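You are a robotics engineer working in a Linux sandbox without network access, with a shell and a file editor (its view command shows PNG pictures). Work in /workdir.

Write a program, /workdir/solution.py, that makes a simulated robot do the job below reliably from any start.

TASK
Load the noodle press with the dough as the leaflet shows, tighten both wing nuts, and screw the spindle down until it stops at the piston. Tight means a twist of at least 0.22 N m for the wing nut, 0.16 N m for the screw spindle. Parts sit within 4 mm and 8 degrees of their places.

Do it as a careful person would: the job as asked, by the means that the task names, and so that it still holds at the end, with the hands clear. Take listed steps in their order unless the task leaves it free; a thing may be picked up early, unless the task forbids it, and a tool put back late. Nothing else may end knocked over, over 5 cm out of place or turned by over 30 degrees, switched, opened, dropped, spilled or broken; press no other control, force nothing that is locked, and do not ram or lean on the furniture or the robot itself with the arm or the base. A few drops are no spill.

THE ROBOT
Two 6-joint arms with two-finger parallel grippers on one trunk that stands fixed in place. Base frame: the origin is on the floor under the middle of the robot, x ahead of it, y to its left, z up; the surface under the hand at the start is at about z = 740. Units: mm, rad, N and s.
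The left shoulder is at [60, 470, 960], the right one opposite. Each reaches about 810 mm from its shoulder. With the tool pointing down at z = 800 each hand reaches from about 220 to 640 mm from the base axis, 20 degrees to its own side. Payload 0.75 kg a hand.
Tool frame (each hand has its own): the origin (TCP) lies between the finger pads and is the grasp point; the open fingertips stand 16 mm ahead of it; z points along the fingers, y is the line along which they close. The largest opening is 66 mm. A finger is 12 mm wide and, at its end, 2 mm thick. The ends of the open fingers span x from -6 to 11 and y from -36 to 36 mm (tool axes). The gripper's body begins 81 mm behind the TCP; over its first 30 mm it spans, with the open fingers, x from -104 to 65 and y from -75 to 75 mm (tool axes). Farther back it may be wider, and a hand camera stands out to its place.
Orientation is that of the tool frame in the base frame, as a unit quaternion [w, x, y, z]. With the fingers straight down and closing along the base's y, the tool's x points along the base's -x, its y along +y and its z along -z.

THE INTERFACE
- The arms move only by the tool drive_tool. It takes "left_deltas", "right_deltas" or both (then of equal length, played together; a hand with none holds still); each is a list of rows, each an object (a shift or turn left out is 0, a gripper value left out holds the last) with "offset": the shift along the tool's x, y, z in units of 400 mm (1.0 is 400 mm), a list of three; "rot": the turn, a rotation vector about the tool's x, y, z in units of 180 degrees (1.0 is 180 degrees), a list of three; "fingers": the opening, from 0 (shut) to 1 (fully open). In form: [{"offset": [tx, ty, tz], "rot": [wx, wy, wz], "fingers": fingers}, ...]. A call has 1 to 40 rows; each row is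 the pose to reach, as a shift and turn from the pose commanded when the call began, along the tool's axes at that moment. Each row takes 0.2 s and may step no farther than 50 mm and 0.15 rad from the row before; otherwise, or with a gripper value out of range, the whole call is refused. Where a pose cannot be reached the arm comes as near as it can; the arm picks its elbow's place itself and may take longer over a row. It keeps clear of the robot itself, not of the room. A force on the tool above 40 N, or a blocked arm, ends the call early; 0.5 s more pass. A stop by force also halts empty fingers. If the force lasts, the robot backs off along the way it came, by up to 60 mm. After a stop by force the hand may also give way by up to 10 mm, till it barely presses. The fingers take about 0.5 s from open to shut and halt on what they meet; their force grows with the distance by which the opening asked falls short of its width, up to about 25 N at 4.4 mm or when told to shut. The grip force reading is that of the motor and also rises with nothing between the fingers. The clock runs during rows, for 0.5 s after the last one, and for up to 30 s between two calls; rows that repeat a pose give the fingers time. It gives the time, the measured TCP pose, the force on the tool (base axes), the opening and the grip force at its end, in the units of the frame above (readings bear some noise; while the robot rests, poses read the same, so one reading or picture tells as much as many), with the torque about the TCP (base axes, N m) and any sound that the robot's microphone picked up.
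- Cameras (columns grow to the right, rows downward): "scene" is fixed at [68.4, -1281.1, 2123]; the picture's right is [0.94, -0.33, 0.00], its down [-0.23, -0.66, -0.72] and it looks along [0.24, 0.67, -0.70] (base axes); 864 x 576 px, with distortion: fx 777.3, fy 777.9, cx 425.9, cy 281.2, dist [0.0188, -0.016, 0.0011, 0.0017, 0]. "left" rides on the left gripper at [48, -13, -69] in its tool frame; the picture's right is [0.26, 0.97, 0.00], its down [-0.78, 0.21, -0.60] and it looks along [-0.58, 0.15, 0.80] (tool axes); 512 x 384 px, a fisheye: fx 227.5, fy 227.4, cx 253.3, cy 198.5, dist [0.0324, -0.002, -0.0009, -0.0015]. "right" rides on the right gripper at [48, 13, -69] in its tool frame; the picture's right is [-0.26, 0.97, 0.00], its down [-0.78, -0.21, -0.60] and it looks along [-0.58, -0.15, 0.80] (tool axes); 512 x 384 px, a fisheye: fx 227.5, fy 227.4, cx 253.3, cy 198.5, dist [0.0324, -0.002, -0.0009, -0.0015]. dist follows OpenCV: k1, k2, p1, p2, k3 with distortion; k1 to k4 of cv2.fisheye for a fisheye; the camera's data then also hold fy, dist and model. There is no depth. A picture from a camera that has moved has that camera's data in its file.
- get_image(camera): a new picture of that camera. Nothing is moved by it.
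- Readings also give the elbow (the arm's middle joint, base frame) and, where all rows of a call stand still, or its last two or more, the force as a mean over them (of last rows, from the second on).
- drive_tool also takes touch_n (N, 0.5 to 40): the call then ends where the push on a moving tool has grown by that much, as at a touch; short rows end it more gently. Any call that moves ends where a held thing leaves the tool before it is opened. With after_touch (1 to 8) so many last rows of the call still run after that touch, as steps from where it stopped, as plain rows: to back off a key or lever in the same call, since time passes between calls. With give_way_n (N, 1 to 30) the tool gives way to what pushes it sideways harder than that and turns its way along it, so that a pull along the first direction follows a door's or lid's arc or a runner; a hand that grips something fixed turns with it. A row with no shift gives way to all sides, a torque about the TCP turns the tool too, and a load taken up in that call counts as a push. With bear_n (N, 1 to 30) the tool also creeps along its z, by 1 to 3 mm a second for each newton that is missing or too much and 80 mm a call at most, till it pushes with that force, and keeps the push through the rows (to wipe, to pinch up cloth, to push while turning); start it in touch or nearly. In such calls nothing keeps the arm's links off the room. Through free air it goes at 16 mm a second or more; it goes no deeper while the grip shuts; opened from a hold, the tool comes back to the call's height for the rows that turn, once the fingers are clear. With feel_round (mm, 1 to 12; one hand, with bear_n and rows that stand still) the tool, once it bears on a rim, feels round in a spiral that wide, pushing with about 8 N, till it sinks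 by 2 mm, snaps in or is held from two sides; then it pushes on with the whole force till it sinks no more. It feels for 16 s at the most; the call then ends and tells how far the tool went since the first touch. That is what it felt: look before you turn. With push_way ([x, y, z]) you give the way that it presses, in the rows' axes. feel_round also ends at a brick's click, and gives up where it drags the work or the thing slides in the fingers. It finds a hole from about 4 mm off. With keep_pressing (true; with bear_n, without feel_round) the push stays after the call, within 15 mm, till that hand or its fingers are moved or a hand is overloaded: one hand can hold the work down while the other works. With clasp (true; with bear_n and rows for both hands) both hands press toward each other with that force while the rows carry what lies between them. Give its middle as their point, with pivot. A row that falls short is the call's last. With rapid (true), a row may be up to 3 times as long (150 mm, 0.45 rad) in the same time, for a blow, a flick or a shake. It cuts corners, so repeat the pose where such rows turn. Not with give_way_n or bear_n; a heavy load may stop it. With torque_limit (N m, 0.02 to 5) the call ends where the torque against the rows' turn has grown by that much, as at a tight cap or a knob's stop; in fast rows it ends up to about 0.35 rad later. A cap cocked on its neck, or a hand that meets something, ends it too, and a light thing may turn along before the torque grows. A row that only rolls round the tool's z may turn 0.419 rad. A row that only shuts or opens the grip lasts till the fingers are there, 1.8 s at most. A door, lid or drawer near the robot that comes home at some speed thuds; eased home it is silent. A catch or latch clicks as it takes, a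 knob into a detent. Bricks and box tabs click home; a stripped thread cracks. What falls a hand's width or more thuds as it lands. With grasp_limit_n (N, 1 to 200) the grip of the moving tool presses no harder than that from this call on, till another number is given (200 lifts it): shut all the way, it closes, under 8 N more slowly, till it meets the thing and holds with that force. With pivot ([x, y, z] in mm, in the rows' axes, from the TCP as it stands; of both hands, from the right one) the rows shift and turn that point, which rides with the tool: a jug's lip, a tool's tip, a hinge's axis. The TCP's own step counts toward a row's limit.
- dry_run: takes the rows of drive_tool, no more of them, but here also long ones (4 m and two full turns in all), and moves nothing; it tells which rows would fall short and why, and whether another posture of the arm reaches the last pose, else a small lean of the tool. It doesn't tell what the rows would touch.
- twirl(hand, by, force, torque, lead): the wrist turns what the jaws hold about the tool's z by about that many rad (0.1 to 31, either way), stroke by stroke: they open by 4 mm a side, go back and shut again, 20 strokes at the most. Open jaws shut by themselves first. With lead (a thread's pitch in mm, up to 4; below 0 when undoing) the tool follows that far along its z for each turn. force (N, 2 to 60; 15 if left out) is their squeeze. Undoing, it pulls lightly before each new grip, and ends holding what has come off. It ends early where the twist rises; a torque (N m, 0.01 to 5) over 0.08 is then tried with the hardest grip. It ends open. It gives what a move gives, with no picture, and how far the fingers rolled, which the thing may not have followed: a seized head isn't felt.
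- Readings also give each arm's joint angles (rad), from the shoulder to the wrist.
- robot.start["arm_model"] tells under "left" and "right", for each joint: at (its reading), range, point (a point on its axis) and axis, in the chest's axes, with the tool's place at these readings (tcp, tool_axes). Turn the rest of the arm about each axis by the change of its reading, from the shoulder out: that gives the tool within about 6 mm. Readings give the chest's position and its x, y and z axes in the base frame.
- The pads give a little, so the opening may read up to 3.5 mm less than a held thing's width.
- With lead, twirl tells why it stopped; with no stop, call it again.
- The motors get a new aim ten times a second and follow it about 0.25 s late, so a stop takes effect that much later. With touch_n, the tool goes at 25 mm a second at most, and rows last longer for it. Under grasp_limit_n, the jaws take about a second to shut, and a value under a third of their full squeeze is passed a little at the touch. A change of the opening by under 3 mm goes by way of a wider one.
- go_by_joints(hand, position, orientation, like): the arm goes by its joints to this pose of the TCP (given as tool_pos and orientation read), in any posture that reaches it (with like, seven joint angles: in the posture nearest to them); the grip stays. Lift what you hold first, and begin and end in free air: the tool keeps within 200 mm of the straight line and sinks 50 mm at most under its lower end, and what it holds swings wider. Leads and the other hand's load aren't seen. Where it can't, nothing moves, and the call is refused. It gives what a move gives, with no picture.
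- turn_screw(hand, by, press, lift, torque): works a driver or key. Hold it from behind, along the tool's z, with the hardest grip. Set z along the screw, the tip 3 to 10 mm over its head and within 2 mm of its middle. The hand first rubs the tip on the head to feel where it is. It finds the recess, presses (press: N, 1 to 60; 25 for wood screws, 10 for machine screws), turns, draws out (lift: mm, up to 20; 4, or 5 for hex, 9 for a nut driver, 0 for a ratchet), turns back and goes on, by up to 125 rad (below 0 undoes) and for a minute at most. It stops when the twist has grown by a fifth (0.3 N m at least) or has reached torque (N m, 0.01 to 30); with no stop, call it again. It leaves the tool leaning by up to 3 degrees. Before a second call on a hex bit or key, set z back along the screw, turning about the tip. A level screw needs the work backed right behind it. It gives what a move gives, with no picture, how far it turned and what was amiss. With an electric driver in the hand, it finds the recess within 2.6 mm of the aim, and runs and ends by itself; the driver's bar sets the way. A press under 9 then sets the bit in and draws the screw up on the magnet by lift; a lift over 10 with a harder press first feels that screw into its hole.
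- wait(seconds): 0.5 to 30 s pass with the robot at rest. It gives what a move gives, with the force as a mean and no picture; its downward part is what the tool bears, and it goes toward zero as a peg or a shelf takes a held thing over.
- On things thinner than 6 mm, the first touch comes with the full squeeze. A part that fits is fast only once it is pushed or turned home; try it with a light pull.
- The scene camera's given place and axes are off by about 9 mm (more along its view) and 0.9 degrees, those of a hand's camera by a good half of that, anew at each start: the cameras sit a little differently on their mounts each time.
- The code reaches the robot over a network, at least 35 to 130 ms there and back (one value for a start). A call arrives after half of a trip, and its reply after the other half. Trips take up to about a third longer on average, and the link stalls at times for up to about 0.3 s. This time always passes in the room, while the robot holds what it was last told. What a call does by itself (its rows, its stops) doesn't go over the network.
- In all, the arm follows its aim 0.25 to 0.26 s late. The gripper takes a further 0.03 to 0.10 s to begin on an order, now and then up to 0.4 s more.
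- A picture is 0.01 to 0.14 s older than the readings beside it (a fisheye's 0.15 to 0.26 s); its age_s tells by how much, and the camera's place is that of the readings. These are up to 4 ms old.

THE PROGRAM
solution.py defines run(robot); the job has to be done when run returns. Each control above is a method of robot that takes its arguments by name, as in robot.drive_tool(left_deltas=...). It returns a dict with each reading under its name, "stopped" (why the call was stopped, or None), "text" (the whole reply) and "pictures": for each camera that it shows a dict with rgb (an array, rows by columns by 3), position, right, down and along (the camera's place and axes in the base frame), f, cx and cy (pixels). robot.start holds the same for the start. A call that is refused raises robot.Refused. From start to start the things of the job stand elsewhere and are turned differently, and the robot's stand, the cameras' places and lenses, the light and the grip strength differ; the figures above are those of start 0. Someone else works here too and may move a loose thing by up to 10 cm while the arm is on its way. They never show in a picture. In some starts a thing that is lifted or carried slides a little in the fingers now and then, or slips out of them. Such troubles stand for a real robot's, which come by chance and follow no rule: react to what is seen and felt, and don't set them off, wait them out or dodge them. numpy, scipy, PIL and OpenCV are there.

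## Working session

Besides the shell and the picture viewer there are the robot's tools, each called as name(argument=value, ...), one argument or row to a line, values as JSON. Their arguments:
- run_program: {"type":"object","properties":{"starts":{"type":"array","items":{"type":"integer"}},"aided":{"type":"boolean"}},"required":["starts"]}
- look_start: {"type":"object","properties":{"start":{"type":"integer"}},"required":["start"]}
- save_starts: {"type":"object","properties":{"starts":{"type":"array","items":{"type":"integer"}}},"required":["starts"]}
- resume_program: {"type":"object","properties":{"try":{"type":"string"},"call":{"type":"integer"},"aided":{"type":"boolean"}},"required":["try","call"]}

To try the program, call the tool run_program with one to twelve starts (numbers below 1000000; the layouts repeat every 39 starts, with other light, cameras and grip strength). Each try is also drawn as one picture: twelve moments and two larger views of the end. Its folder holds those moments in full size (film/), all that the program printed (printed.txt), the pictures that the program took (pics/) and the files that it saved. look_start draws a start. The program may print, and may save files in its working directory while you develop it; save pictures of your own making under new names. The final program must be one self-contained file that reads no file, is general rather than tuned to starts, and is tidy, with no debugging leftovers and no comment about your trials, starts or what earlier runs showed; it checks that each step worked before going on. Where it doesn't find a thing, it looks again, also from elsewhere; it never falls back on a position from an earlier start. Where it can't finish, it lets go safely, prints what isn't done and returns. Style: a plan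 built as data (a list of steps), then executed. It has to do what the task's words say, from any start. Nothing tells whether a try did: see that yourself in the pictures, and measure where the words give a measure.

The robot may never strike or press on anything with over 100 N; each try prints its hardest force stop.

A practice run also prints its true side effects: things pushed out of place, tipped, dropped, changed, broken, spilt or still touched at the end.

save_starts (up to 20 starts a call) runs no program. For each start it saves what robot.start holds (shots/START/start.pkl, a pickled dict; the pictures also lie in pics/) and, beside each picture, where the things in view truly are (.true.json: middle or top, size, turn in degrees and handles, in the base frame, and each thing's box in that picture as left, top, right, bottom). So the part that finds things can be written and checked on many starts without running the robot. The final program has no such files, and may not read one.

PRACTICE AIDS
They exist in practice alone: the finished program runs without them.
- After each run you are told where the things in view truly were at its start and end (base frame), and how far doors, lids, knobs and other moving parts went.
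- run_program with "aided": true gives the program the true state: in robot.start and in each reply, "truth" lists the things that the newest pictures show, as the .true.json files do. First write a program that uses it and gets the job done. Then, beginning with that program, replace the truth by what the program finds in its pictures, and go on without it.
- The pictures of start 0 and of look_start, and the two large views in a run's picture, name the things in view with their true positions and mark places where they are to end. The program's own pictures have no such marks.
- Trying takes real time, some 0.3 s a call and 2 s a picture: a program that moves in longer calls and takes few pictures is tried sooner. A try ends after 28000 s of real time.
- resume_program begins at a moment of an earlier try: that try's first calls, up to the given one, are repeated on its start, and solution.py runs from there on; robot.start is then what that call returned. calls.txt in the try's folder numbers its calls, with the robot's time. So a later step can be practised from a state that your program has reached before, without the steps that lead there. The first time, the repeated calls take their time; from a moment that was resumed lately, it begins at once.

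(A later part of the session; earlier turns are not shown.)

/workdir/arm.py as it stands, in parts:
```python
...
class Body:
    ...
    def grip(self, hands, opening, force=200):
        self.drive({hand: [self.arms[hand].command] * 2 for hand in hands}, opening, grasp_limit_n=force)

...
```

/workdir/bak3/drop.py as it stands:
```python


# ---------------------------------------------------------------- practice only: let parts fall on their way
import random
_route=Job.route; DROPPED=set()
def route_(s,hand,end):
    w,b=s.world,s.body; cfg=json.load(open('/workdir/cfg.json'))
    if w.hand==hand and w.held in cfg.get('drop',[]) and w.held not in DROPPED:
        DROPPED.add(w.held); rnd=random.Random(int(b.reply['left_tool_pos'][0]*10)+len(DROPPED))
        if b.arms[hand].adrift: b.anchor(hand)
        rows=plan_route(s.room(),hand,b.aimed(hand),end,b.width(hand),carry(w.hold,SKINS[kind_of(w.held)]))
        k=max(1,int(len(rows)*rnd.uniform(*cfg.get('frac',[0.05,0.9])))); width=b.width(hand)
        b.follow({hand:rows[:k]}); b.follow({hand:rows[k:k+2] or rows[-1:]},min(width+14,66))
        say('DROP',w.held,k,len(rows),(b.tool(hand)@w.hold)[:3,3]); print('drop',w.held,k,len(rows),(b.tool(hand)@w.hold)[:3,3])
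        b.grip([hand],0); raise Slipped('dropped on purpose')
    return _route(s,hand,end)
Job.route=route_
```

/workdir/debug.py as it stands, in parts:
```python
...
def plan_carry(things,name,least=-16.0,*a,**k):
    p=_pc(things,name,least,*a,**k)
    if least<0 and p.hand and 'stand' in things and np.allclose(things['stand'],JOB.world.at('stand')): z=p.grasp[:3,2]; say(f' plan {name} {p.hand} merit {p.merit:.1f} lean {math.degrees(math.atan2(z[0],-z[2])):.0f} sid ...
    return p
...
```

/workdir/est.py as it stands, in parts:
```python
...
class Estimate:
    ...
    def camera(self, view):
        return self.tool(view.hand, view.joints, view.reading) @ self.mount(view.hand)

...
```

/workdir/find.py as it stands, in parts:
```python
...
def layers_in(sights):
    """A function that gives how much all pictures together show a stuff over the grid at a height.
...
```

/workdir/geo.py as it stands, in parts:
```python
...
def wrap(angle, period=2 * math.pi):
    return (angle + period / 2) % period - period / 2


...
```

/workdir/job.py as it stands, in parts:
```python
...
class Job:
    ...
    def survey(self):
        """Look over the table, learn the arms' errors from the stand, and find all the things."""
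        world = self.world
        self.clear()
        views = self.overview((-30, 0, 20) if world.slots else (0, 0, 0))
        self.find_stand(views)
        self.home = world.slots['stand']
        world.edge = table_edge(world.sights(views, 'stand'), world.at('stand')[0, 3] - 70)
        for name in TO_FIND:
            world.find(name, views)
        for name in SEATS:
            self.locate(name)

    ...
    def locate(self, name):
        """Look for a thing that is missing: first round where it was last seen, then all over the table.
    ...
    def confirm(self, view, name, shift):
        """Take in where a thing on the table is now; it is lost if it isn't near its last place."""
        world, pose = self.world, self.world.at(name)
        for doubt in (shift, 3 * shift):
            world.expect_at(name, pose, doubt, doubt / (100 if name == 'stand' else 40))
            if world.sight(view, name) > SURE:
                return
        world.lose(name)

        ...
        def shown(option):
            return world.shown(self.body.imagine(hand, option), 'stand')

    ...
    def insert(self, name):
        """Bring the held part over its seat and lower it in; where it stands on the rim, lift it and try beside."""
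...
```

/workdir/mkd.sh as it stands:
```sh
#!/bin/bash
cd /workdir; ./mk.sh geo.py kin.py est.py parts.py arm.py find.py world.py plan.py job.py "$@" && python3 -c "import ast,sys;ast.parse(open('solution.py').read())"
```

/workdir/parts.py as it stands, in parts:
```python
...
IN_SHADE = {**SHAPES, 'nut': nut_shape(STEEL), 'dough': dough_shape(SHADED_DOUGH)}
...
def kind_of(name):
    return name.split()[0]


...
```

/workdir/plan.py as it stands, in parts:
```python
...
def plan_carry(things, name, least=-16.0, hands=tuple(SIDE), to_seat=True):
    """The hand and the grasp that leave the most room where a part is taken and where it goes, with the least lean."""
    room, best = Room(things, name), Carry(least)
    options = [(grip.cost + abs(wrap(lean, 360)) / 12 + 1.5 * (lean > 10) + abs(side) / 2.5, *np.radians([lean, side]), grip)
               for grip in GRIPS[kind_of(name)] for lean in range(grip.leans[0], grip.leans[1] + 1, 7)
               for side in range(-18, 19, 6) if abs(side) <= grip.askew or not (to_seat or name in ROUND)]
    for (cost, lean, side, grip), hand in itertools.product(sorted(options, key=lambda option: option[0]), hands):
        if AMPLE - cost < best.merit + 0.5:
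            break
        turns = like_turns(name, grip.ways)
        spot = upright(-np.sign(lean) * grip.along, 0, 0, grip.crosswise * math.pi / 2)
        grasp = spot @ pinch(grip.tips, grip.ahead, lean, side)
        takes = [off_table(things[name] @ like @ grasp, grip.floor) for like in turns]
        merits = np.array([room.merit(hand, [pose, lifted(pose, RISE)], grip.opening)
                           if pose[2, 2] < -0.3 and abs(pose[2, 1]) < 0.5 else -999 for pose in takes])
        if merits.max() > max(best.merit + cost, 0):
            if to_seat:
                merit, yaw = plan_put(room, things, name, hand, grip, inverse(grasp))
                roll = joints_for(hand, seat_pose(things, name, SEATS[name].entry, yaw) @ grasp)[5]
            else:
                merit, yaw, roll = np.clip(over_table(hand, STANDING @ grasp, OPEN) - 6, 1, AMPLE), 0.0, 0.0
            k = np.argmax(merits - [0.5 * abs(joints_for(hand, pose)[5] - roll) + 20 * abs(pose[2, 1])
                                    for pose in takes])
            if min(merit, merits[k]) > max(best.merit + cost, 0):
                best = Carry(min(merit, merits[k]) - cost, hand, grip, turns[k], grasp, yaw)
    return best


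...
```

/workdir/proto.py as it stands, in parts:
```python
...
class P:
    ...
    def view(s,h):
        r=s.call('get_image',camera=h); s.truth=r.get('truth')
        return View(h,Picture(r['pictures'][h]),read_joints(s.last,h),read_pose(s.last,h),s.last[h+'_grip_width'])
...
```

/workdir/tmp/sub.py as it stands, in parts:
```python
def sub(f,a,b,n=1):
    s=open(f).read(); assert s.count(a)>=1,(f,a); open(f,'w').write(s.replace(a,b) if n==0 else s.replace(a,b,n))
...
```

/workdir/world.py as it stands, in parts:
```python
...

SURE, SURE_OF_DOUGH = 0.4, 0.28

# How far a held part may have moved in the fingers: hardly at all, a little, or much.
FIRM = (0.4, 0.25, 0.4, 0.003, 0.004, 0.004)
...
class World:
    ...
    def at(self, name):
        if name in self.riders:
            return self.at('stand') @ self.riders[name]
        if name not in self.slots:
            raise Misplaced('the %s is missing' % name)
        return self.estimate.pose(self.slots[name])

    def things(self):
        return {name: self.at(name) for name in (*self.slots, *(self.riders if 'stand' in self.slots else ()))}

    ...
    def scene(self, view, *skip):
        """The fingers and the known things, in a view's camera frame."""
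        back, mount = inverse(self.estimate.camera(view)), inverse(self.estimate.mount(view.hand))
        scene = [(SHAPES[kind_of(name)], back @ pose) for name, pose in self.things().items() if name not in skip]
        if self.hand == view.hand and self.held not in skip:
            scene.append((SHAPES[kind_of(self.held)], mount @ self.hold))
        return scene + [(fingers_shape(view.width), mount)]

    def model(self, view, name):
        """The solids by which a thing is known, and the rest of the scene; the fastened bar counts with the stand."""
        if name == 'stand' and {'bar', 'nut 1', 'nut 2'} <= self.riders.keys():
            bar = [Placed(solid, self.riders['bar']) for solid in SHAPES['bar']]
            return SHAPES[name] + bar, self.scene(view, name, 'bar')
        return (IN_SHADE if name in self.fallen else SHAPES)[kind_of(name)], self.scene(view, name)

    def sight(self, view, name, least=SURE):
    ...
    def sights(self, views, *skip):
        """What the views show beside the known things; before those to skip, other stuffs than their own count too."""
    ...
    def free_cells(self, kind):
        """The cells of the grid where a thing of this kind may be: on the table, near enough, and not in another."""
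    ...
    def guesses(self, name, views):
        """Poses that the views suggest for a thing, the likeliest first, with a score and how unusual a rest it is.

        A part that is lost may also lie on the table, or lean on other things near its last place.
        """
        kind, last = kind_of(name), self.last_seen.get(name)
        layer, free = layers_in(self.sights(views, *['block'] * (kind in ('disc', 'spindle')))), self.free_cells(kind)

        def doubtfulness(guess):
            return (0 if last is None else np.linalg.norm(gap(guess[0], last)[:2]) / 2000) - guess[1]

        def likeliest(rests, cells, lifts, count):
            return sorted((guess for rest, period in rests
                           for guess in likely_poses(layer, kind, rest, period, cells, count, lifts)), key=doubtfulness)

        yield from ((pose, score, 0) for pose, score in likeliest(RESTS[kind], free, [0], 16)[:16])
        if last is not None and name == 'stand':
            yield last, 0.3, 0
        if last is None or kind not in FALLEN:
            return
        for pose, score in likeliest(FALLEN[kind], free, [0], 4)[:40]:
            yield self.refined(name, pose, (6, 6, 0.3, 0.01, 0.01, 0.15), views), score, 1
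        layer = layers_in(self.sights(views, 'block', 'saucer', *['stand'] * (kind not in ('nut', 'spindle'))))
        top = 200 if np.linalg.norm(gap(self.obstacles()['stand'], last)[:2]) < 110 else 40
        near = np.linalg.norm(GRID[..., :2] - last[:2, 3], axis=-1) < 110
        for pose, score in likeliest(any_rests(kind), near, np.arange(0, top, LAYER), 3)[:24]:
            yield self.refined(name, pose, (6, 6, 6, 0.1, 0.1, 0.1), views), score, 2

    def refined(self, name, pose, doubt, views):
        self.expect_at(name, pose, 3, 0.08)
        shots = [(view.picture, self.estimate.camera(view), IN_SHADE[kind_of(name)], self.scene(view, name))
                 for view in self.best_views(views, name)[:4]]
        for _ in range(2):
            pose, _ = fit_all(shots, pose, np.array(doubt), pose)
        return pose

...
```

```bash
cd /workdir && cat find.py && sed -n 1,444p geo.py
```

```text
from geo import *
from kin import *
from est import *
from parts import *


# ---------------------------------------------------------------- finding things

CELL, LAYER = 4.0, 10.0
GRID_X, GRID_Y, GRID_Z = np.arange(160, 980, CELL), np.arange(-680, 680, CELL), TABLE + np.arange(5, 100, LAYER)
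GRID = np.stack(np.meshgrid(GRID_X, GRID_Y, [0.0], indexing='ij'), axis=-1)[:, :, 0]


def fit_all(shots, pose, doubt, anchor):
    """Refine a pose to several shots at once, and give how well it fits; each is (picture, camera, solids, others)."""
    prior = np.diag(doubt ** -2)

    def fitted(picture, camera, solids, others, doubt, reach, anchor):
        back, axes = inverse(camera), block_diag(camera[:3, :3], camera[:3, :3])
        seen, share, information = fit(picture, solids, back @ pose, axes.T * doubt, others, (reach,), back @ anchor)
        return camera @ seen, share, axes @ information @ axes.T

    for reach in (8, 6, 4, 3, 2, 2):
        fits = [fitted(*shot, doubt, reach, anchor) for shot in shots]
        pull = sum((information + prior) @ gap(seen, anchor) for seen, _, information in fits)
        pose = nudge(anchor, np.linalg.solve(prior + sum(information for _, _, information in fits), pull))
    return pose, np.mean([fitted(*shot, doubt / 100, 2, pose)[1] for shot in shots])


def find_mount(views, told):
    """Where the tool truly is in its camera's frame, from the fingers at several openings; and how well that fits."""
    grid, guesses = lattice((shift_of(X), 18, 25), (shift_of(Y), 18, 25), (shift_of(Z), 2.5, 3)), []
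    shots = [(view.picture, frame(), fingers_shape(view.width), ()) for view in views]
    for picture, _, solids, _ in shots:
        found = [search(picture, solids, nudge(told, shift_of(Z * depth)), grid) for depth in np.linspace(-28, 28, 9)]
        guesses += [pose for pose, _ in sorted(found, key=lambda entry: -entry[1])[:3]]
    return max((fit_all(shots, pose, np.repeat([5, 0.005], 3), told) for pose in guesses), key=lambda entry: entry[1])


def unhidden(picture, scene):
    """Which pixels show neither a thing of the scene nor the lens's rim."""
    pixels = np.stack(np.meshgrid(np.arange(1.5, picture.width, 4), np.arange(1.5, picture.height, 4)), axis=-1)
    depth, _ = cast(scene, np.zeros(3), picture.rays(pixels.reshape(-1, 2)))
    clear = np.isinf(depth).reshape(pixels.shape[:2]) & picture.inside(pixels, 0)
    return cv2.resize(cv2.erode(clear.astype(np.uint8), np.ones((3, 3))), (picture.width, picture.height),
                      interpolation=cv2.INTER_NEAREST) > 0


def shown_at(picture, camera, clear, height):
    """The cells of the grid that a picture shows at that height, and the rows and columns of their pixels."""
    cells = np.nonzero(np.linalg.norm(GRID[..., :2] - camera[:2, 3], axis=-1) < 480)
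    pixels = picture.pixels(carry(inverse(camera), GRID[cells] + Z * height))
    cols, rows = np.rint(np.clip(pixels, 0, [picture.width - 1, picture.height - 1])).astype(int).T
    shown = picture.inside(pixels) & clear[rows, cols]
    return (cells[0][shown], cells[1][shown]), (rows[shown], cols[shown])


def likeness(picture, camera, clear):
    """For each stuff, how much each pixel looks like it rather than like the table."""
    cells, pixels = shown_at(picture, camera, clear, TABLE)
    shade = np.log(picture.colour + 8)
    middle = shade[pixels][(np.abs(GRID[cells][:, :2] - [480, 0]) < [170, 480]).all(axis=1)]
    ratio = shade - np.median(middle if len(middle) > 50 else shade[clear], axis=0)
    plain = (clear & (np.abs(ratio @ GREY) < 0.4) & (np.abs(ratio @ YELLOW) < 0.12)).astype(np.float32)
    ratio -= cv2.blur(ratio * plain[..., None], (71, 71)) / (cv2.blur(plain, (71, 71))[..., None] + 0.03)
    speck = np.abs((shade - np.log(cv2.medianBlur(picture.rgb, 25) + 8.0)) @ GREY)
    dark, white, yellow, red, speck = (np.clip(value, 0, 1).astype(np.float16) for value in (
        ratio @ GREY / -0.45, ratio @ GREY / 0.3, (ratio @ YELLOW - 0.1) / 0.35,
        (ratio[..., 0] - ratio[..., 1] - 0.25) / 0.15, speck / 0.25))
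    steel = speck * (1 - yellow)
    return {IRON: dark * (1 - yellow), POST: steel, STEEL: steel, SHINE: np.maximum(steel, white * (1 - yellow)),
            BRASS: np.maximum(yellow * (1 - red), 0.5 * white), DOUGH: white * (1 - yellow), WOOD: red}


def layers_in(sights):
    """A function that gives how much all pictures together show a stuff over the grid at a height.

    sights holds (picture, camera, unhidden pixels, likeness).
    """
    @functools.lru_cache(None)
    def layer(height, stuff):
        total, count = np.zeros(GRID.shape[:2], np.float32), np.full(GRID.shape[:2], 0.5, np.float32)
        for picture, camera, clear, like in sights:
            cells, pixels = shown_at(picture, camera, clear, height)
            total[cells] += like[stuff][pixels]
            count[cells] += 1
        return total / count

    return layer


def likely_poses(layer, kind, rest, period, allowed, most, lifts=(0,)):
    """The likeliest poses, with their scores, of a thing that rests so and looks the same when turned by period.

    Each level slice of the thing is matched against the layer at its height.
    """
    slices = {}
    for solid in MARKS[kind]:
        points = carry(rest, skin([solid], 3.0))
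        for height in GRID_Z:
            cut = points[np.abs(points[:, 2] - height) <= LAYER / 2]
            if len(cut) > 5:
                slices.setdefault((height, solid.stuff), []).append(cut)
    reach = max(np.linalg.norm(cut[:, :2], axis=1).max() for cuts in slices.values() for cut in cuts)
    half, yaws = int(reach / CELL) + 8, np.arange(0, period + 1e-6, min(15 / reach, 0.5))
    window = tuple(slice(max(cells.min() - half, 0), cells.max() + half) for cells in np.nonzero(allowed))
    scores = np.zeros((len(yaws), len(lifts)) + allowed[window].shape, np.float32)
    for ((height, stuff), cuts), (k, yaw) in itertools.product(slices.items(), enumerate(yaws)):
        shape = np.zeros((2 * half + 1, 2 * half + 1), np.float32)
        for cut in cuts:
            corners = np.rint(cut @ about_z(yaw).T / CELL)[:, [1, 0]].astype(np.int32) + half
            cv2.fillConvexPoly(shape, cv2.convexHull(np.ascontiguousarray(corners)), 1)
        margin = cv2.dilate(shape, np.ones((9, 9))) - cv2.dilate(shape, np.ones((3, 3)))
        kernel = (shape / shape.sum() - margin / margin.sum()) / len(slices)
        scores[k] += [cv2.filter2D(layer(height + lift, stuff)[window], -1, kernel) for lift in lifts]
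    best, found, apart = np.where(allowed[window], scores.max(axis=(0, 1)), -1), [], max(5, half // 5)
    for _ in range(most):
        i, j = np.unravel_index(best.argmax(), best.shape)
        k, lift = np.unravel_index(scores[..., i, j].argmax(), scores.shape[:2])
        found.append((upright(*GRID[window][i, j, :2], lifts[lift], yaws[k]) @ rest, best[i, j]))
        best[max(i - apart, 0):i + apart + 1, max(j - apart, 0):j + apart + 1] = -1
    return found


def table_edge(sights, behind):
    """The x of the table's front edge: the last strong, long, straight edge that lies before the given x."""
    steps = []
    for picture, camera, clear, _ in sights:
        cells, pixels = shown_at(picture, camera, clear, TABLE)
        laid = np.full(GRID.shape, np.nan)
        laid[cells] = np.log(picture.colour[pixels] + 8)
        steps.append(np.minimum(np.linalg.norm(laid[2:] - laid[:-2], axis=-1), 0.25)[:, np.abs(GRID_Y) < 450])
    steps = np.hstack(steps)
    profile = np.nansum(steps, axis=1) / (np.isfinite(steps).sum(axis=1) + 20)
    profile = (profile - np.roll(profile, -4))[GRID_X[1:-1] < behind]
    return GRID_X[1:-1][np.flatnonzero(profile >= 0.75 * profile.max())[-1]]
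"""Load a noodle press and screw it shut, with two soft arms and the cameras on their hands.

Things are found by fitting models of their shapes to the edges in the pictures. All sightings go into one estimate,
which also learns how far the arms' readings are off. PLAN, at the end, lists the steps of the job; each step checks
its own result and is tried again if that is amiss. Units are mm, rad, N and N m; poses are 4 x 4 matrices.
"""
import contextlib
import functools
import itertools
import math
from collections import namedtuple

import cv2
import numpy as np
from scipy.linalg import block_diag
from scipy.ndimage import map_coordinates
from scipy.spatial import ConvexHull, cKDTree
from scipy.spatial.transform import Rotation

X, Y, Z = np.eye(3)
TABLE = 740.0


# ---------------------------------------------------------------- poses

def unit(v):
    v = np.asarray(v, float)
    return v / (np.linalg.norm(v, axis=-1, keepdims=True) + 1e-12)


def turn(vector):
    return Rotation.from_rotvec(vector).as_matrix()


def turn_of(matrix):
    return Rotation.from_matrix(matrix[:3, :3]).as_rotvec()


def frame(place=(0, 0, 0), axes=None):
    pose = np.eye(4)
    pose[:3, 3] = place
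    if axes is not None:
        pose[:3, :3] = axes
    return pose


def upright(x, y, z, yaw=0.0):
    return frame((x, y, z), turn(Z * yaw))


def inverse(pose):
    return frame(-pose[:3, :3].T @ pose[:3, 3], pose[:3, :3].T)


def carry(pose, points):
    return np.asarray(points, float) @ pose[:3, :3].T + pose[:3, 3]


def nudge(pose, step):
    """The pose shifted by step[:3] and turned about its origin by step[3:], in the outer axes."""
    return frame(pose[:3, 3] + step[:3], turn(step[3:]) @ pose[:3, :3])


def gap(pose, other):
    """The step that nudges other to pose."""
    return np.r_[pose[:3, 3] - other[:3, 3], turn_of(pose[:3, :3] @ other[:3, :3].T)]


def yaw_of(pose):
    return math.atan2(pose[1, 0], pose[0, 0])


def tilt_of(pose):
    return math.acos(np.clip(pose[2, 2], -1.0, 1.0))


def wrap(angle, period=2 * math.pi):
    return (angle + period / 2) % period - period / 2


def across(axis):
    u = unit(np.cross(axis, X if abs(axis[0]) < 0.9 else Y))
    return u, np.cross(axis, u)


# ---------------------------------------------------------------- solids

class Tube:
    """A round rod from a to b, with a bore if one is given."""

    def __init__(self, stuff, a, b, radius, bore=0.0, rims=(0, 1), count=None):
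        self.stuff, self.a, self.b = stuff, np.array(a, float), np.array(b, float)
        self.radius, self.bore, self.rims = radius, bore, rims
        self.length = np.linalg.norm(self.b - self.a)
        self.axis = (self.b - self.a) / self.length
        self.round, self.long = count or (int(np.clip(2.5 * radius, 16, 60)), int(np.clip(self.length / 3.5, 2, 20)))

    def hit(self, eye, rays):
        start = eye - self.a
        height, climb = start @ self.axis, rays @ self.axis
        climb = np.where(np.abs(climb) < 1e-9, 1e-9, climb)
        ends = -height / climb, (self.length - height) / climb
        flat = start - height * self.axis
        a, b = np.maximum(1 - climb ** 2, 1e-12), rays @ flat

        def span(radius):
            square = b * b - a * (flat @ flat - radius * radius)
            root = np.sqrt(np.maximum(square, 0))
            return np.where(square > 0, (-b - root) / a, np.inf), np.where(square > 0, (-b + root) / a, -np.inf)

        near, far = span(self.radius)
        near, far = np.maximum(near, np.minimum(*ends)), np.minimum(far, np.maximum(*ends))
        if self.bore:
            enter, leave = span(self.bore)
            near = np.where((near > enter) & (near < leave), leave, near)
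        return np.where((near < far) & (near > 0), near, np.inf)

    def outline(self, eye):
        u, v = across(self.axis)
        angles = np.arange(self.round)[:, None] * 2 * math.pi / self.round
        out, along = np.cos(angles) * u + np.sin(angles) * v, np.cos(angles) * v - np.sin(angles) * u
        points, ways = [], []
        for rim in self.rims:
            for radius in (self.radius, self.bore):
                if radius:
                    points.append((self.a, self.b)[rim] + radius * out)
                    ways.append(along)
        flat = eye - self.a
        flat = flat - (flat @ self.axis) * self.axis
        cosine = min(self.radius / (np.linalg.norm(flat) + 1e-9), 1.0)
        steps = (np.arange(self.long)[:, None] + 0.5) / self.long * self.length * self.axis
        for sign in (-1, 1):
            side = cosine * unit(flat) + sign * math.sqrt(1 - cosine ** 2) * np.cross(self.axis, unit(flat))
            points.append(self.a + steps + self.radius * side)
            ways.append(np.tile(self.axis, (self.long, 1)))
        return np.vstack(points), np.vstack(ways)


class Ball:
    def __init__(self, stuff, centre, radius, count=24):
        self.stuff, self.centre, self.radius, self.count = stuff, np.array(centre, float), radius, count

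    def hit(self, eye, rays):
        start = eye - self.centre
        b = rays @ start
        square = b * b - start @ start + self.radius ** 2
        near = -b - np.sqrt(np.maximum(square, 0))
        return np.where((square > 0) & (near > 0), near, np.inf)

    def outline(self, eye):
        distance = np.linalg.norm(eye - self.centre)
        axis, sine = (eye - self.centre) / distance, min(self.radius / distance, 1.0)
        u = unit(np.cross(axis, [0.3, 0.9, 0.01]))
        v = np.cross(axis, u)
        angles = np.arange(self.count)[:, None] * 2 * math.pi / max(self.count, 1)
        out = np.cos(angles) * u + np.sin(angles) * v
        return self.centre + self.radius * (sine * axis + math.sqrt(1 - sine ** 2) * out), np.cross(axis, out)


class Hull:
    """The convex hull of some corners; lines are the (corner, corner, samples) that show as edges."""

    def __init__(self, stuff, corners, lines=()):
        self.stuff, self.corners = stuff, np.array(corners, float)
        self.faces = np.unique(np.round(ConvexHull(self.corners).equations, 6), axis=0)
        points, ways = [np.zeros((0, 3))], [np.zeros((0, 3))]
        for i, j, count in lines:
            a, b = self.corners[i], self.corners[j]
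            points.append(a + (np.arange(count)[:, None] + 0.5) / count * (b - a))
            ways.append(np.tile(unit(b - a), (count, 1)))
        self.points, self.ways = np.vstack(points), np.vstack(ways)

    def hit(self, eye, rays):
        height, climb = self.faces[:, :3] @ eye + self.faces[:, 3], rays @ self.faces[:, :3].T
        reach = -height / np.where(np.abs(climb) < 1e-9, 1e-9, climb)
        near = np.where(climb < 0, reach, -np.inf).max(axis=1)
        far = np.where(climb >= 0, reach, np.inf).min(axis=1)
        return np.where((near < far) & (near > 0), near, np.inf)

    def outline(self, eye):
        return self.points, self.ways


class Placed:
    """A solid at a pose."""

    def __init__(self, solid, pose):
        self.stuff, self.solid, self.pose, self.back = solid.stuff, solid, pose, inverse(pose)

    def hit(self, eye, rays):
        return self.solid.hit(carry(self.back, eye), rays @ self.pose[:3, :3])

    def outline(self, eye):
        points, ways = self.solid.outline(carry(self.back, eye))
        return carry(self.pose, points), ways @ self.back[:3, :3]


def box(stuff, low, high, counts=(0, 0, 0)):
    corners = [[(low, high)[k >> axis & 1][axis] for axis in range(3)] for k in range(8)]
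    lines = [(k, k | 1 << axis, counts[axis]) for axis in range(3) for k in range(8)
             if counts[axis] and not k >> axis & 1]
    return Hull(stuff, corners, lines)


def cast(scene, eye, rays):
    """Depth and stuff of what each ray meets first; scene is a list of (solids, pose)."""
    depth, stuff = np.full(len(rays), np.inf), np.zeros(len(rays), int)
    for solids, pose in scene:
        own_eye, own_rays = carry(inverse(pose), eye), rays @ pose[:3, :3]
        for solid in solids:
            reach = solid.hit(own_eye, own_rays)
            stuff = np.where(reach < depth, solid.stuff, stuff)
            depth = np.minimum(depth, reach)
    return depth, stuff


STUFFS = NOTHING, IRON, POST, STEEL, BRASS, DOUGH, SHADED_DOUGH, WOOD, FINGER, SHINE = range(10)


# ---------------------------------------------------------------- pictures

class Picture:
    """A camera's picture with its lens; all geometry here is in the camera's own frame."""

    def __init__(self, shot):
        self.rgb = np.asarray(shot['rgb'])
        self.focus, self.middle = np.array([shot['f'], shot.get('fy', shot['f'])]), np.array([shot['cx'], shot['cy']])
        self.lens, self.fisheye = np.array(shot.get('dist', np.zeros(5)), float), shot.get('model') == 'fisheye'
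        axes = Rotation.from_matrix(np.column_stack([shot['right'], shot['down'], shot['along']])).as_matrix()
        self.told = frame(shot['position'], axes)
        self.colour = cv2.GaussianBlur(self.rgb.astype(np.float32), (0, 0), 0.6)
        self.glare = cv2.dilate((self.colour @ GREY > 243).astype(np.float32), np.ones((7, 7)))
        self.height, self.width = self.rgb.shape[:2]

    def pixels(self, points):
        points = np.atleast_2d(points)
        k = self.lens
        if self.fisheye:
            side = np.hypot(points[:, 0], points[:, 1]) + 1e-9
            angle = np.arctan2(side, points[:, 2])
            s = np.minimum(angle, 1.6) ** 2
            flat = points[:, :2] * (angle * (1 + s * (k[0] + s * (k[1] + s * (k[2] + s * k[3])))) / side)[:, None]
        else:
            x, y = (points[:, :2] / np.maximum(points[:, 2:], 1e-6)).T
            s = np.minimum(x * x + y * y, 2.0)
            grow = 1 + s * (k[0] + s * (k[1] + s * k[4]))
            flat = np.column_stack([x * grow + 2 * k[2] * x * y + k[3] * (s + 2 * x * x),
                                    y * grow + 2 * k[3] * x * y + k[2] * (s + 2 * y * y)])
        return flat * self.focus + self.middle

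    def rays(self, pixels):
        pixels = np.atleast_2d(pixels).astype(float)
        flat = (pixels - self.middle) / self.focus
        if not self.fisheye:
            for _ in range(4):
                flat = flat + (pixels - self.pixels(np.column_stack([flat, np.ones(len(flat))]))) / self.focus
            return unit(np.column_stack([flat, np.ones(len(flat))]))
        bent = np.linalg.norm(flat, axis=1) + 1e-9
        angle, k = bent, self.lens
        for _ in range(4):
            s = angle ** 2
            angle = bent / (1 + s * (k[0] + s * (k[1] + s * (k[2] + s * k[3]))))
        return np.column_stack([flat * (np.sin(angle) / bent)[:, None], np.cos(angle)])

    def inside(self, pixels, margin=3):
        good = np.all((pixels > margin) & (pixels < [self.width - 1 - margin, self.height - 1 - margin]), axis=-1)
        if self.fisheye:
            good &= np.linalg.norm(pixels - self.middle, axis=-1) < 250 - margin
        return good

    def sample(self, pixels):
        flat = pixels.reshape(-1, 2).T[::-1]
        planes = [map_coordinates(self.colour[:, :, c], flat, order=1, mode='nearest') for c in range(3)]
        return np.stack(planes, axis=-1).reshape(pixels.shape[:-1] + (3,))


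def outline_of(solids, eye):
    parts = [solid.outline(eye) for solid in solids]
    return np.vstack([p[0] for p in parts]), np.vstack([p[1] for p in parts])


class Edges:
    """The visible edge points of a model at a pose, with what lies on either side of each."""

    def __init__(self, picture, solids, pose, others=()):
        points, ways = outline_of(solids, inverse(pose)[:3, 3])
        seen = carry(pose, points)
        pixels = picture.pixels(seen)
        along = picture.pixels(seen + 0.05 * ways @ pose[:3, :3].T) - pixels
        index = np.flatnonzero(picture.inside(pixels) & (seen[:, 2] > 0))
        points, seen, pixels, along = points[index], seen[index], pixels[index], unit(along[index])
        normals = np.column_stack([-along[:, 1], along[:, 0]])
        scene, distance = [(solids, pose)] + list(others), np.linalg.norm(seen, axis=1)
        probes = np.vstack([pixels + s * normals for s in (-1.5, -0.15, 0.15, 1.5)])
        depth, stuff = (a.reshape(4, -1) for a in cast(scene, np.zeros(3), picture.rays(probes)))
        near = np.minimum(depth, distance + 400)
        visible = np.maximum(near[1], near[2]) > distance - 0.6
        kink = np.abs(near[0] + near[3] - 2 * distance) > 0.7 * 1.5 * distance / picture.focus[0]
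        keep = visible & ((kink & ~np.isin(stuff[0], (DOUGH, SHADED_DOUGH))) | (stuff[0] != stuff[3]))
        self.index, self.points, self.pixels, self.normals = index[keep], points[keep], pixels[keep], normals[keep]
        self.behind, self.ahead = stuff[0, keep], stuff[3, keep]
        self.gleam = 1.0 * (self.ahead == BRASS) - (self.behind == BRASS)


GREY = np.array([0.3, 0.5, 0.2])
YELLOW = np.array([0.6, 0.4, -1.0])
RED = np.array([1.2, -0.8, -0.4])


def contrast_rule(behind, ahead):
    """The colour change expected across an edge from one stuff to another; zero where it may be any."""
    if behind == ahead:
        return np.zeros(3)
    for stuff, colour in ((FINGER, -GREY), (BRASS, YELLOW), (WOOD, RED), (DOUGH, GREY), (SHINE, GREY), (IRON, -GREY)):
        if stuff in (behind, ahead):
            if stuff == IRON and POST in (behind, ahead):
                break
            return colour if stuff == ahead else -colour
    return np.zeros(3)


RULES = np.array([[contrast_rule(a, b) for b in STUFFS] for a in STUFFS])


def edge_scores(picture, edges, offsets):
    """How much each place along each edge point's normal looks like that edge, from 0 toward 1."""
    along = edges.normals[:, None, ::-1] * [1, -1]
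    line = edges.pixels[:, None] + offsets[None, :, None] * edges.normals[:, None]
    wide = np.concatenate([line[:, :1] - np.array([1.0, 0.5])[:, None] * edges.normals[:, None], line,
                           line[:, -1:] + np.array([0.5, 1.0])[:, None] * edges.normals[:, None]], axis=1)
    colours = sum(picture.sample(wide + k * along) for k in (-1, 0, 1)) / 3
    change = colours[:, 4:] - colours[:, :-4]
    rule = RULES[edges.behind, edges.ahead]
    score = np.where(rule.any(axis=1)[:, None], np.einsum('nsc,nc->ns', change, rule),
                     np.linalg.norm(change, axis=2) / math.sqrt(3))
    glare = map_coordinates(picture.glare, line.T[::-1], order=0).T
    score = np.maximum(score, glare * edges.gleam[:, None] * (change @ GREY))
    level = (colours[:, 2:-2] @ GREY).mean(axis=1, keepdims=True)
    return np.maximum(score, 0) / (0.1 * level + 6) * picture.inside(line, 1)


def match(picture, edges, reach):
    """For each edge point the shift along its normal to the edge in the picture, and how sure that is."""
    offsets = np.arange(-math.ceil(reach) - 0.5, math.ceil(reach) + 0.6, 0.5)
    score = edge_scores(picture, edges, offsets)
    before, here, after = score[:, :-2], score[:, 1:-1], score[:, 2:]
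    merit = np.where((here >= before) & (here > after), here / (1 + here), 0) * np.exp(-(offsets[1:-1] / reach) ** 2)
    rows, best = np.arange(len(score)), merit.argmax(axis=1)
    a, b, c = before[rows, best], here[rows, best], after[rows, best]
    shift = offsets[1:-1][best] + 0.25 * (a - c) / np.minimum(a - 2 * b + c, -1e-9) * (merit[rows, best] > 0)
    return shift, np.where(merit[rows, best] > 0, b * b / (0.25 + b * b), 0)


def fit(picture, solids, pose, spread, others=(), reaches=(6, 4, 3, 2, 2), anchor=None):
    """Refine a model's pose in the camera's frame to the picture's edges.

    spread is a 6 x k matrix whose columns are the steps (as for nudge) that the pose may be off from the anchor,
    one standard deviation each. Gives the pose, the share of edge points that agree, and their information matrix.
    """
    anchor = pose if anchor is None else anchor
    state = np.linalg.lstsq(spread, gap(pose, anchor), rcond=None)[0]
    share, information = 0.0, np.zeros((6, 6))
    for reach in reaches:
        pose = nudge(anchor, spread @ state)
        edges = Edges(picture, solids, pose, others)
        if len(edges.points) < 8:
            return pose, 0.0, np.zeros((6, 6))
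        shift, sure = match(picture, edges, reach)
        slope = slopes(picture, edges, pose)
        lever, step = slope @ spread, np.zeros(len(state))
        for width in (reach, reach / 2, max(reach / 3, 0.7), max(reach / 4, 0.6)):
            weight = sure / (1 + ((shift - lever @ step) / width) ** 2) ** 2 / 1.5 ** 2
            step = np.linalg.solve(lever.T * weight @ lever + np.eye(len(state)), lever.T * weight @ shift - state)
        state = state + step
        share = float(np.mean(sure * (np.abs(shift - lever @ step) < 1.0)))
        information = slope.T * weight @ slope
    return nudge(anchor, spread @ state), share, information


def slopes(picture, edges, pose):
    """How far each edge point moves along its normal, in pixels, for a nudge of the pose."""
    seen = carry(pose, edges.points)
    shift = np.column_stack([np.sum((picture.pixels(seen + 0.01 * axis) - edges.pixels) * edges.normals, axis=1)
                             for axis in (X, Y, Z)]) / 0.01
    return np.hstack([shift, np.cross(seen - pose[:3, 3], shift)])


def search(picture, solids, pose, steps, others=()):
    """Of the pose nudged by each of the steps, the one whose edges agree best with the picture, and how well."""
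    edges = Edges(picture, solids, pose, others)
    if len(edges.points) < 8:
        return pose, 0.0
    pick = np.linspace(0, len(edges.points) - 1, min(len(edges.points), 220)).astype(int)
    arms = edges.points[pick] @ pose[:3, :3].T
    turned = np.einsum('kij,nj->kni', Rotation.from_rotvec(steps[:, 3:]).as_matrix(), arms)
    pixels = picture.pixels((turned + (pose[:3, 3] + steps[:, :3])[:, None]).reshape(-1, 3)).reshape(len(steps), -1, 2)
    good = picture.inside(pixels)
    cols, rows = (np.clip(np.rint(pixels[..., k]).astype(int), 0, size - 1)
                  for k, size in enumerate((picture.width, picture.height)))
    soft = cv2.GaussianBlur(picture.colour, (0, 0), 1.2)
    level = 0.1 * soft @ GREY + 6
    slope_x, slope_y = (cv2.Sobel(soft, cv2.CV_32F, *way) / (2.5 * level[..., None]) for way in ((1, 0), (0, 1)))
    normals, rule = edges.normals[pick].astype(np.float32), RULES[edges.behind, edges.ahead][pick]
    change = slope_x[rows, cols] * normals[:, :1] + slope_y[rows, cols] * normals[:, 1:]
    score = np.where(rule.any(axis=1), np.einsum('knc,nc->kn', change, rule),
                     0.6 * np.linalg.norm(change, axis=2) / math.sqrt(3))
    score = np.where(picture.glare[rows, cols], np.maximum(score, edges.gleam[pick] * (change @ GREY)), score)
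    merit = np.mean(good * score / (1 + np.abs(score)), axis=1)
    return nudge(pose, steps[merit.argmax()]), float(merit.max())


def lattice(*ranges):
    """All sums of one step from each range; a range is (six-vector, how far either way, how many values)."""
    steps = np.zeros((1, 6))
    for way, far, count in ranges:
        steps = (steps[:, None] + np.linspace(-far, far, count)[:, None] * way).reshape(-1, 6)
    return steps


def shift_of(way):
    return np.r_[way, 0, 0, 0]


def spin_of(axis):
    return np.r_[0, 0, 0, axis]


def hunt(picture, solids, pose, spread, others=(), budget=9000):
    """Search three standard deviations round a pose, along the ways that show most in the picture; then fit."""
    edges = Edges(picture, solids, pose, others)
    if len(edges.points) < 12:
        return pose, 0.0, np.zeros((6, 6))
    lever = slopes(picture, edges, pose) @ spread / math.sqrt(len(edges.points))
    _, sizes, ways = np.linalg.svd(lever, full_matrices=False)
    halves, best = np.floor(2.0 * sizes + 0.3), pose
    while halves.any():
        used = halves.copy()
        while np.prod(2 * used + 1) > budget:
            used = np.floor(used * 0.9)
        steps = lattice(*[(spread @ way, 1.5 * half / size, int(2 * count + 1))
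                          for way, size, half, count in zip(ways, sizes, halves, used) if count])
        best, _ = search(picture, solids, best, steps, others)
        halves = np.where(used < halves, np.ceil(halves / (used + 1)), 0) if np.any(used < halves) else 0 * halves
    return fit(picture, solids, best, 3 * spread, others, (4, 3, 2, 2), pose)
```

```bash
cd /workdir && python3 - <<'E'
import sys; sys.path.insert(0,'tmp')
from sub import *
sub('job.py','''        """Take in where a thing on the table is now; it is lost if it isn't near its last place."""
        world, pose = self.world, self.world.at(name)
''','''        """Take in where a thing on the table is now, unless it is hidden; it is lost if it isn't near its last place."""
        world, pose = self.world, self.world.at(name)
        if world.shown(view, name) < 12:
            return
''')
sub('world.py','''SHAPES)[kind_of(name)], self.scene(view, name)
''','''SHAPES)[kind_of(name)], self.scene(view, name, 'saucer')
''')
sub('world.py','''        shots = [(view.picture, self.estimate.camera(view), IN_SHADE[kind_of(name)], self.scene(view, name))
''','''        shots = [(view.picture, self.estimate.camera(view), IN_SHADE[kind_of(name)], self.model(view, name)[1])
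''')
sub('world.py','''        layer, free = layers_in(self.sights(views, *['block'] * (kind in ('disc', 'spindle')))), self.free_cells(kind)
''','''        layer, free = layers_in(self.sights(views, *LIES_IN.get(kind, ()))), self.free_cells(kind)
''')
sub('world.py','''SURE, SURE_OF_DOUGH = 0.4, 0.28
''','''SURE, SURE_OF_DOUGH = 0.4, 0.28
LIES_IN = {'disc': ('block', 'saucer'), 'spindle': ('block',)}
''')
sub('job.py','''        world = self.world
        self.locate(name)
        plan = plan_carry(world.things(), name)
''','''        world = self.world
        plan = plan_carry(world.things(), name)
''')
E
grep -n "fetch(" job.py; awk 'length>120{print FILENAME": "FNR}' geo.py kin.py est.py parts.py arm.py find.py world.py plan.py job.py; tail -5 runs/057_start428/calls.txt; sed -n 60,68p runs/057_start428/calls.txt; echo '{"last":2,"resume":"057_start428/ck2","lose":["disc","left"]}' > cfg.json; ./mkd.sh debug.py
```

```text
215:    def fetch(self, name):
367:            self.fetch(name)
plan.py: 225
job.py: 146
128 302.8 s get_image
129 304.8 s drive_tool
130 304.8 s get_image
131 308.2 s drive_tool
132 308.3 s get_image
60 135.8 s get_image
61 137.9 s drive_tool
62 139.6 s drive_tool
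63 141.1 s drive_tool
64 141.2 s get_image
65 143.4 s drive_tool
66 144.6 s drive_tool
67 145.9 s drive_tool
68 146.7 s go_by_joints
```

```bash
cd /workdir && python3 - <<'E'
import sys; sys.path.insert(0,'tmp')
from sub import *
sub('job.py','''"""Take in where a thing on the table is now, unless it is hidden; it is lost if it isn't near its last place."""''','''"""Take in where a thing on the table is now, unless it is hidden; it is lost if not near its last place."""''')
sub('plan.py','''    options = [(grip.cost + abs(wrap(lean, 360)) / 12 + 1.5 * (lean > 10) + abs(side) / 2.5, *np.radians([lean, side]), grip)
''','''    options = [(grip.cost + abs(wrap(lean, 360)) / 12 + 1.5 * (lean > 10) + abs(side) / 2.5,
                *np.radians([lean, side]), grip)
''')
E
awk 'length>120{print FILENAME": "FNR}' geo.py kin.py est.py parts.py arm.py find.py world.py plan.py job.py; ./mkd.sh debug.py
```

```text
(no output)
```

resume_program(
  try="057_start428",
  call=65,
  aided=true,
)

```text
start 428: the program ran to its end; ended at 211 s after 32 calls; force stops 0; side effects: none; picture: runs/058_start428/film.png
truly, at the start (base frame, mm): noodle disc middle [648.0, 213.0, 782.0], turned 85.0 degrees; press barrel middle [324.0, 71.0, 775.0], turned 119.0 degrees; rice dough roll middle [510.0, 371.0, 762.0], turned -33.0 degrees; piston middle [377.0, -212.0, 762.0], turned -156.0 degrees; bridge bar middle [500.0, -208.0, 750.0], turned -152.0 degrees; wing nut middle [342.0, -360.0, 752.0], turned 157.0 degrees; wing nut middle [596.0, -357.0, 752.0], turned -76.0 degrees; screw spindle middle [642.0, 154.0, 786.0], turned -5.0 degrees; press stand middle [544.0, -30.0, 844.0], turned -90.0 degrees; steel saucer middle [420.0, 290.0, 745.0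], turned 90.0 degrees; parts block middle [645.0, 183.0, 760.0], turned -95.0 degrees
truly, at the end (base frame, mm): noodle disc middle [521.0, -30.0, 825.0], turned -95.0 degrees; press barrel middle [324.0, 71.0, 775.0], turned 119.0 degrees; rice dough roll middle [510.0, 371.0, 762.0], turned -33.0 degrees; piston middle [377.0, -212.0, 762.0], turned -156.0 degrees; bridge bar middle [500.0, -208.0, 750.0], turned -152.0 degrees; wing nut middle [342.0, -360.0, 752.0], turned 157.0 degrees; wing nut middle [596.0, -357.0, 752.0], turned -76.0 degrees; screw spindle middle [642.0, 154.0, 786.0], turned -5.0 degrees; press stand middle [544.0, -31.0, 844.0], turned -90.0 degrees; parts block middle [645.0, 183.0, 760.0], turned -95.0 degrees; steel saucer middle [407.0, 314.0, 745.0], turned 100.0 degrees; leaflet middle [816.0, -344.0, 873.0], turned -83.0 degrees
2@33 end@65 t210 cpu14 pics23
```

```bash
cd /workdir && echo '{"last":2,"resume":"057_start413/ck2","lose":["disc","left"]}' > cfg.json; cat runs/058_start428/trace.txt | head -40
```

```text
#33 t143 STEP 2 lay the disc in the ring
#43 t163   sight disc p17 0.96 [405.3 318.6] -0.0 d [-0.1  0.1] TRUE [406.0, 318.0] z2.0 yaw-30.0 tilt0
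#43 t163   sight disc p17 0.95 [405.4 318.5] -0.0 d [ 0.1 -0.1] TRUE [406.0, 318.0] z2.0 yaw-30.0 tilt0
#43 t163   sight disc p17 0.96 [405.4 318.5] -0.0 d [ 0. -0.] TRUE [406.0, 318.0] z2.0 yaw-30.0 tilt0
#43 t163  find disc True
#43 t163  plan disc left merit 1.3 lean -42 side 0 yaw -180
#45 t178   sight disc p18 0.95 [404.7 318.7] -120.0 d [-0.7  0.1] TRUE [406.0, 318.0] z2.0 yaw-30.0 tilt0
#46 t181   alight hop30 [ 3.1 -1.3  6.6  0.4 -0.4 -0.7] F [-3.4, 1.8, 12.4]
#47 t181   sight disc p19 0.95 [404.8 318.7] -120.0 d [ 0.1 -0. ] TRUE [406.0, 318.0] z2.0 yaw-30.0 tilt1
#48 t183   alight hop10 [ 3.4 -2.7  5.7  0.  -0.5 -1. ] F [-0.6, 1.3, 10.6]
#49 t185   alight hop10 [-0.2 -1.8  5.2  0.6 -0.2 -0.4] F [-6.1, 2.2, 17.5]
#50 t187   grip [(51.3, 32.8)] F [[-4.6, 3.5, 15.6]]
#52 t189   held disc p20 0.94  d [ 0.5 -0.1  0.7  0.  -0.   0. ]  tilt 1.0 TRUE [405.0, 318.0] z28.0 yaw-34.0 tilt1
#54 t193   held disc p21 0.96  d [ 0.2  0.1  0.3 -0.  -0.1 -0. ]  tilt 0.2 TRUE [521.0, -27.0] z121.0 yaw-96.0 tilt3
#54 t193   sight stand p21 0.63 [520.2 -29.8] -0.1 d [ 0.2 -0.4] 
#55 t196   alight hop10 [ 1.1  1.9 -0.8  0.  -0.   0.1] F [1.7, -3.1, 2.4]
#56 t196   held disc p22 0.95  d [ 0.3  0.1  0.1 -0.  -0.1 -0. ]  tilt 0.1 TRUE [522.0, -28.0] z108.0 yaw-96.0 tilt3
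#56 t196   sight stand p22 0.63 [519.8 -29.9] -0.1 d [-0.4 -0.1] 
#57 t198   alight hop10 [ 1.3  3.3 -2.2  0.5  0.   0.2] F [-3.5, 6.5, 1.2]
#58 t200   alight hop10 [ 1.5  0.   2.1 -0.2  0.   0.1] F [0.6, 0.3, 1.5]
#59 t202   alight hop10 [ 0.6  1.9 -0.2 -0.3  0.2  0.4] F [-1.2, 2.6, 1.5]
#60 t204   alight hop10 [-0.5 -1.2  1.9 -0.1 -0.2  0. ] F [1.4, -2.4, 2.5]
#61 t206   alight hop10 [-1.  -1.  -0.6 -0.1 -0.1 -0.3] F [1.0, -1.6, 1.7]
#62 t208   alight hop10 [-2.2  1.6 -4.6  0.5  0.2  0. ] F [-6.8, 11.0, 1.6]
#65 t210   sight stand p23 0.62 [520.  -30.5] 0.1 d [ 0.2 -0.7] 
#65 t210   rider disc p23 0.97  d [ 0.7  0.8  1.5 -0.  -0.1  0. ] [ 0.7  0.8 84.5] tilt 0.1 TRUE [521.0, -30.0] z83.0 yaw-95.0 tilt0
```

resume_program(
  try="057_start413",
  call=44,
  aided=true,
)

```text
start 413: the program ran to its end; ended at 187 s after 36 calls; force stops 0; side effects: none; picture: runs/059_start413/film.png
truly, at the start (base frame, mm): noodle disc middle [513.0, 396.0, 782.0], turned 85.0 degrees; press barrel middle [448.0, 241.0, 775.0], turned -52.0 degrees; rice dough roll middle [312.0, 205.0, 762.0], turned -45.0 degrees; piston middle [308.0, -32.0, 762.0], turned -14.0 degrees; bridge bar middle [564.0, -207.0, 750.0], turned -75.0 degrees; wing nut middle [533.0, -89.0, 752.0], turned 164.0 degrees; wing nut middle [274.0, -192.0, 752.0], turned 67.0 degrees; screw spindle middle [508.0, 337.0, 786.0], turned -5.0 degrees; press stand middle [494.0, 70.0, 844.0], turned -90.0 degrees; steel saucer middle [370.0, 390.0, 745.0], turned 90.0 degrees
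truly, at the end (base frame, mm): noodle disc middle [471.0, 70.0, 825.0], turned 110.0 degrees; press barrel middle [440.0, 243.0, 775.0], turned -51.0 degrees; rice dough roll middle [312.0, 205.0, 762.0], turned -45.0 degrees; piston middle [308.0, -32.0, 762.0], turned -14.0 degrees; bridge bar middle [564.0, -207.0, 750.0], turned -75.0 degrees; wing nut middle [533.0, -89.0, 752.0], turned 164.0 degrees; wing nut middle [274.0, -192.0, 752.0], turned 67.0 degrees; screw spindle middle [508.0, 337.0, 786.0], turned -5.0 degrees; press stand middle [494.0, 70.0, 844.0], turned -90.0 degrees; parts block middle [510.0, 366.0, 760.0], turned -95.0 degrees; steel saucer middle [370.0, 390.0, 745.0], turned 90.0 degrees; leaflet middle [746.0, -194.0, 873.0], turned -96.0 degrees
2@33 end@69 t186 cpu17 pics23
```

```bash
cd /workdir && echo '{"last":5,"drop":["barrel","dough","piston"],"frac":[0.02,1.0]}' > cfg.json; ./mkd.sh debug.py drop.py
```

```text
(no output)
```

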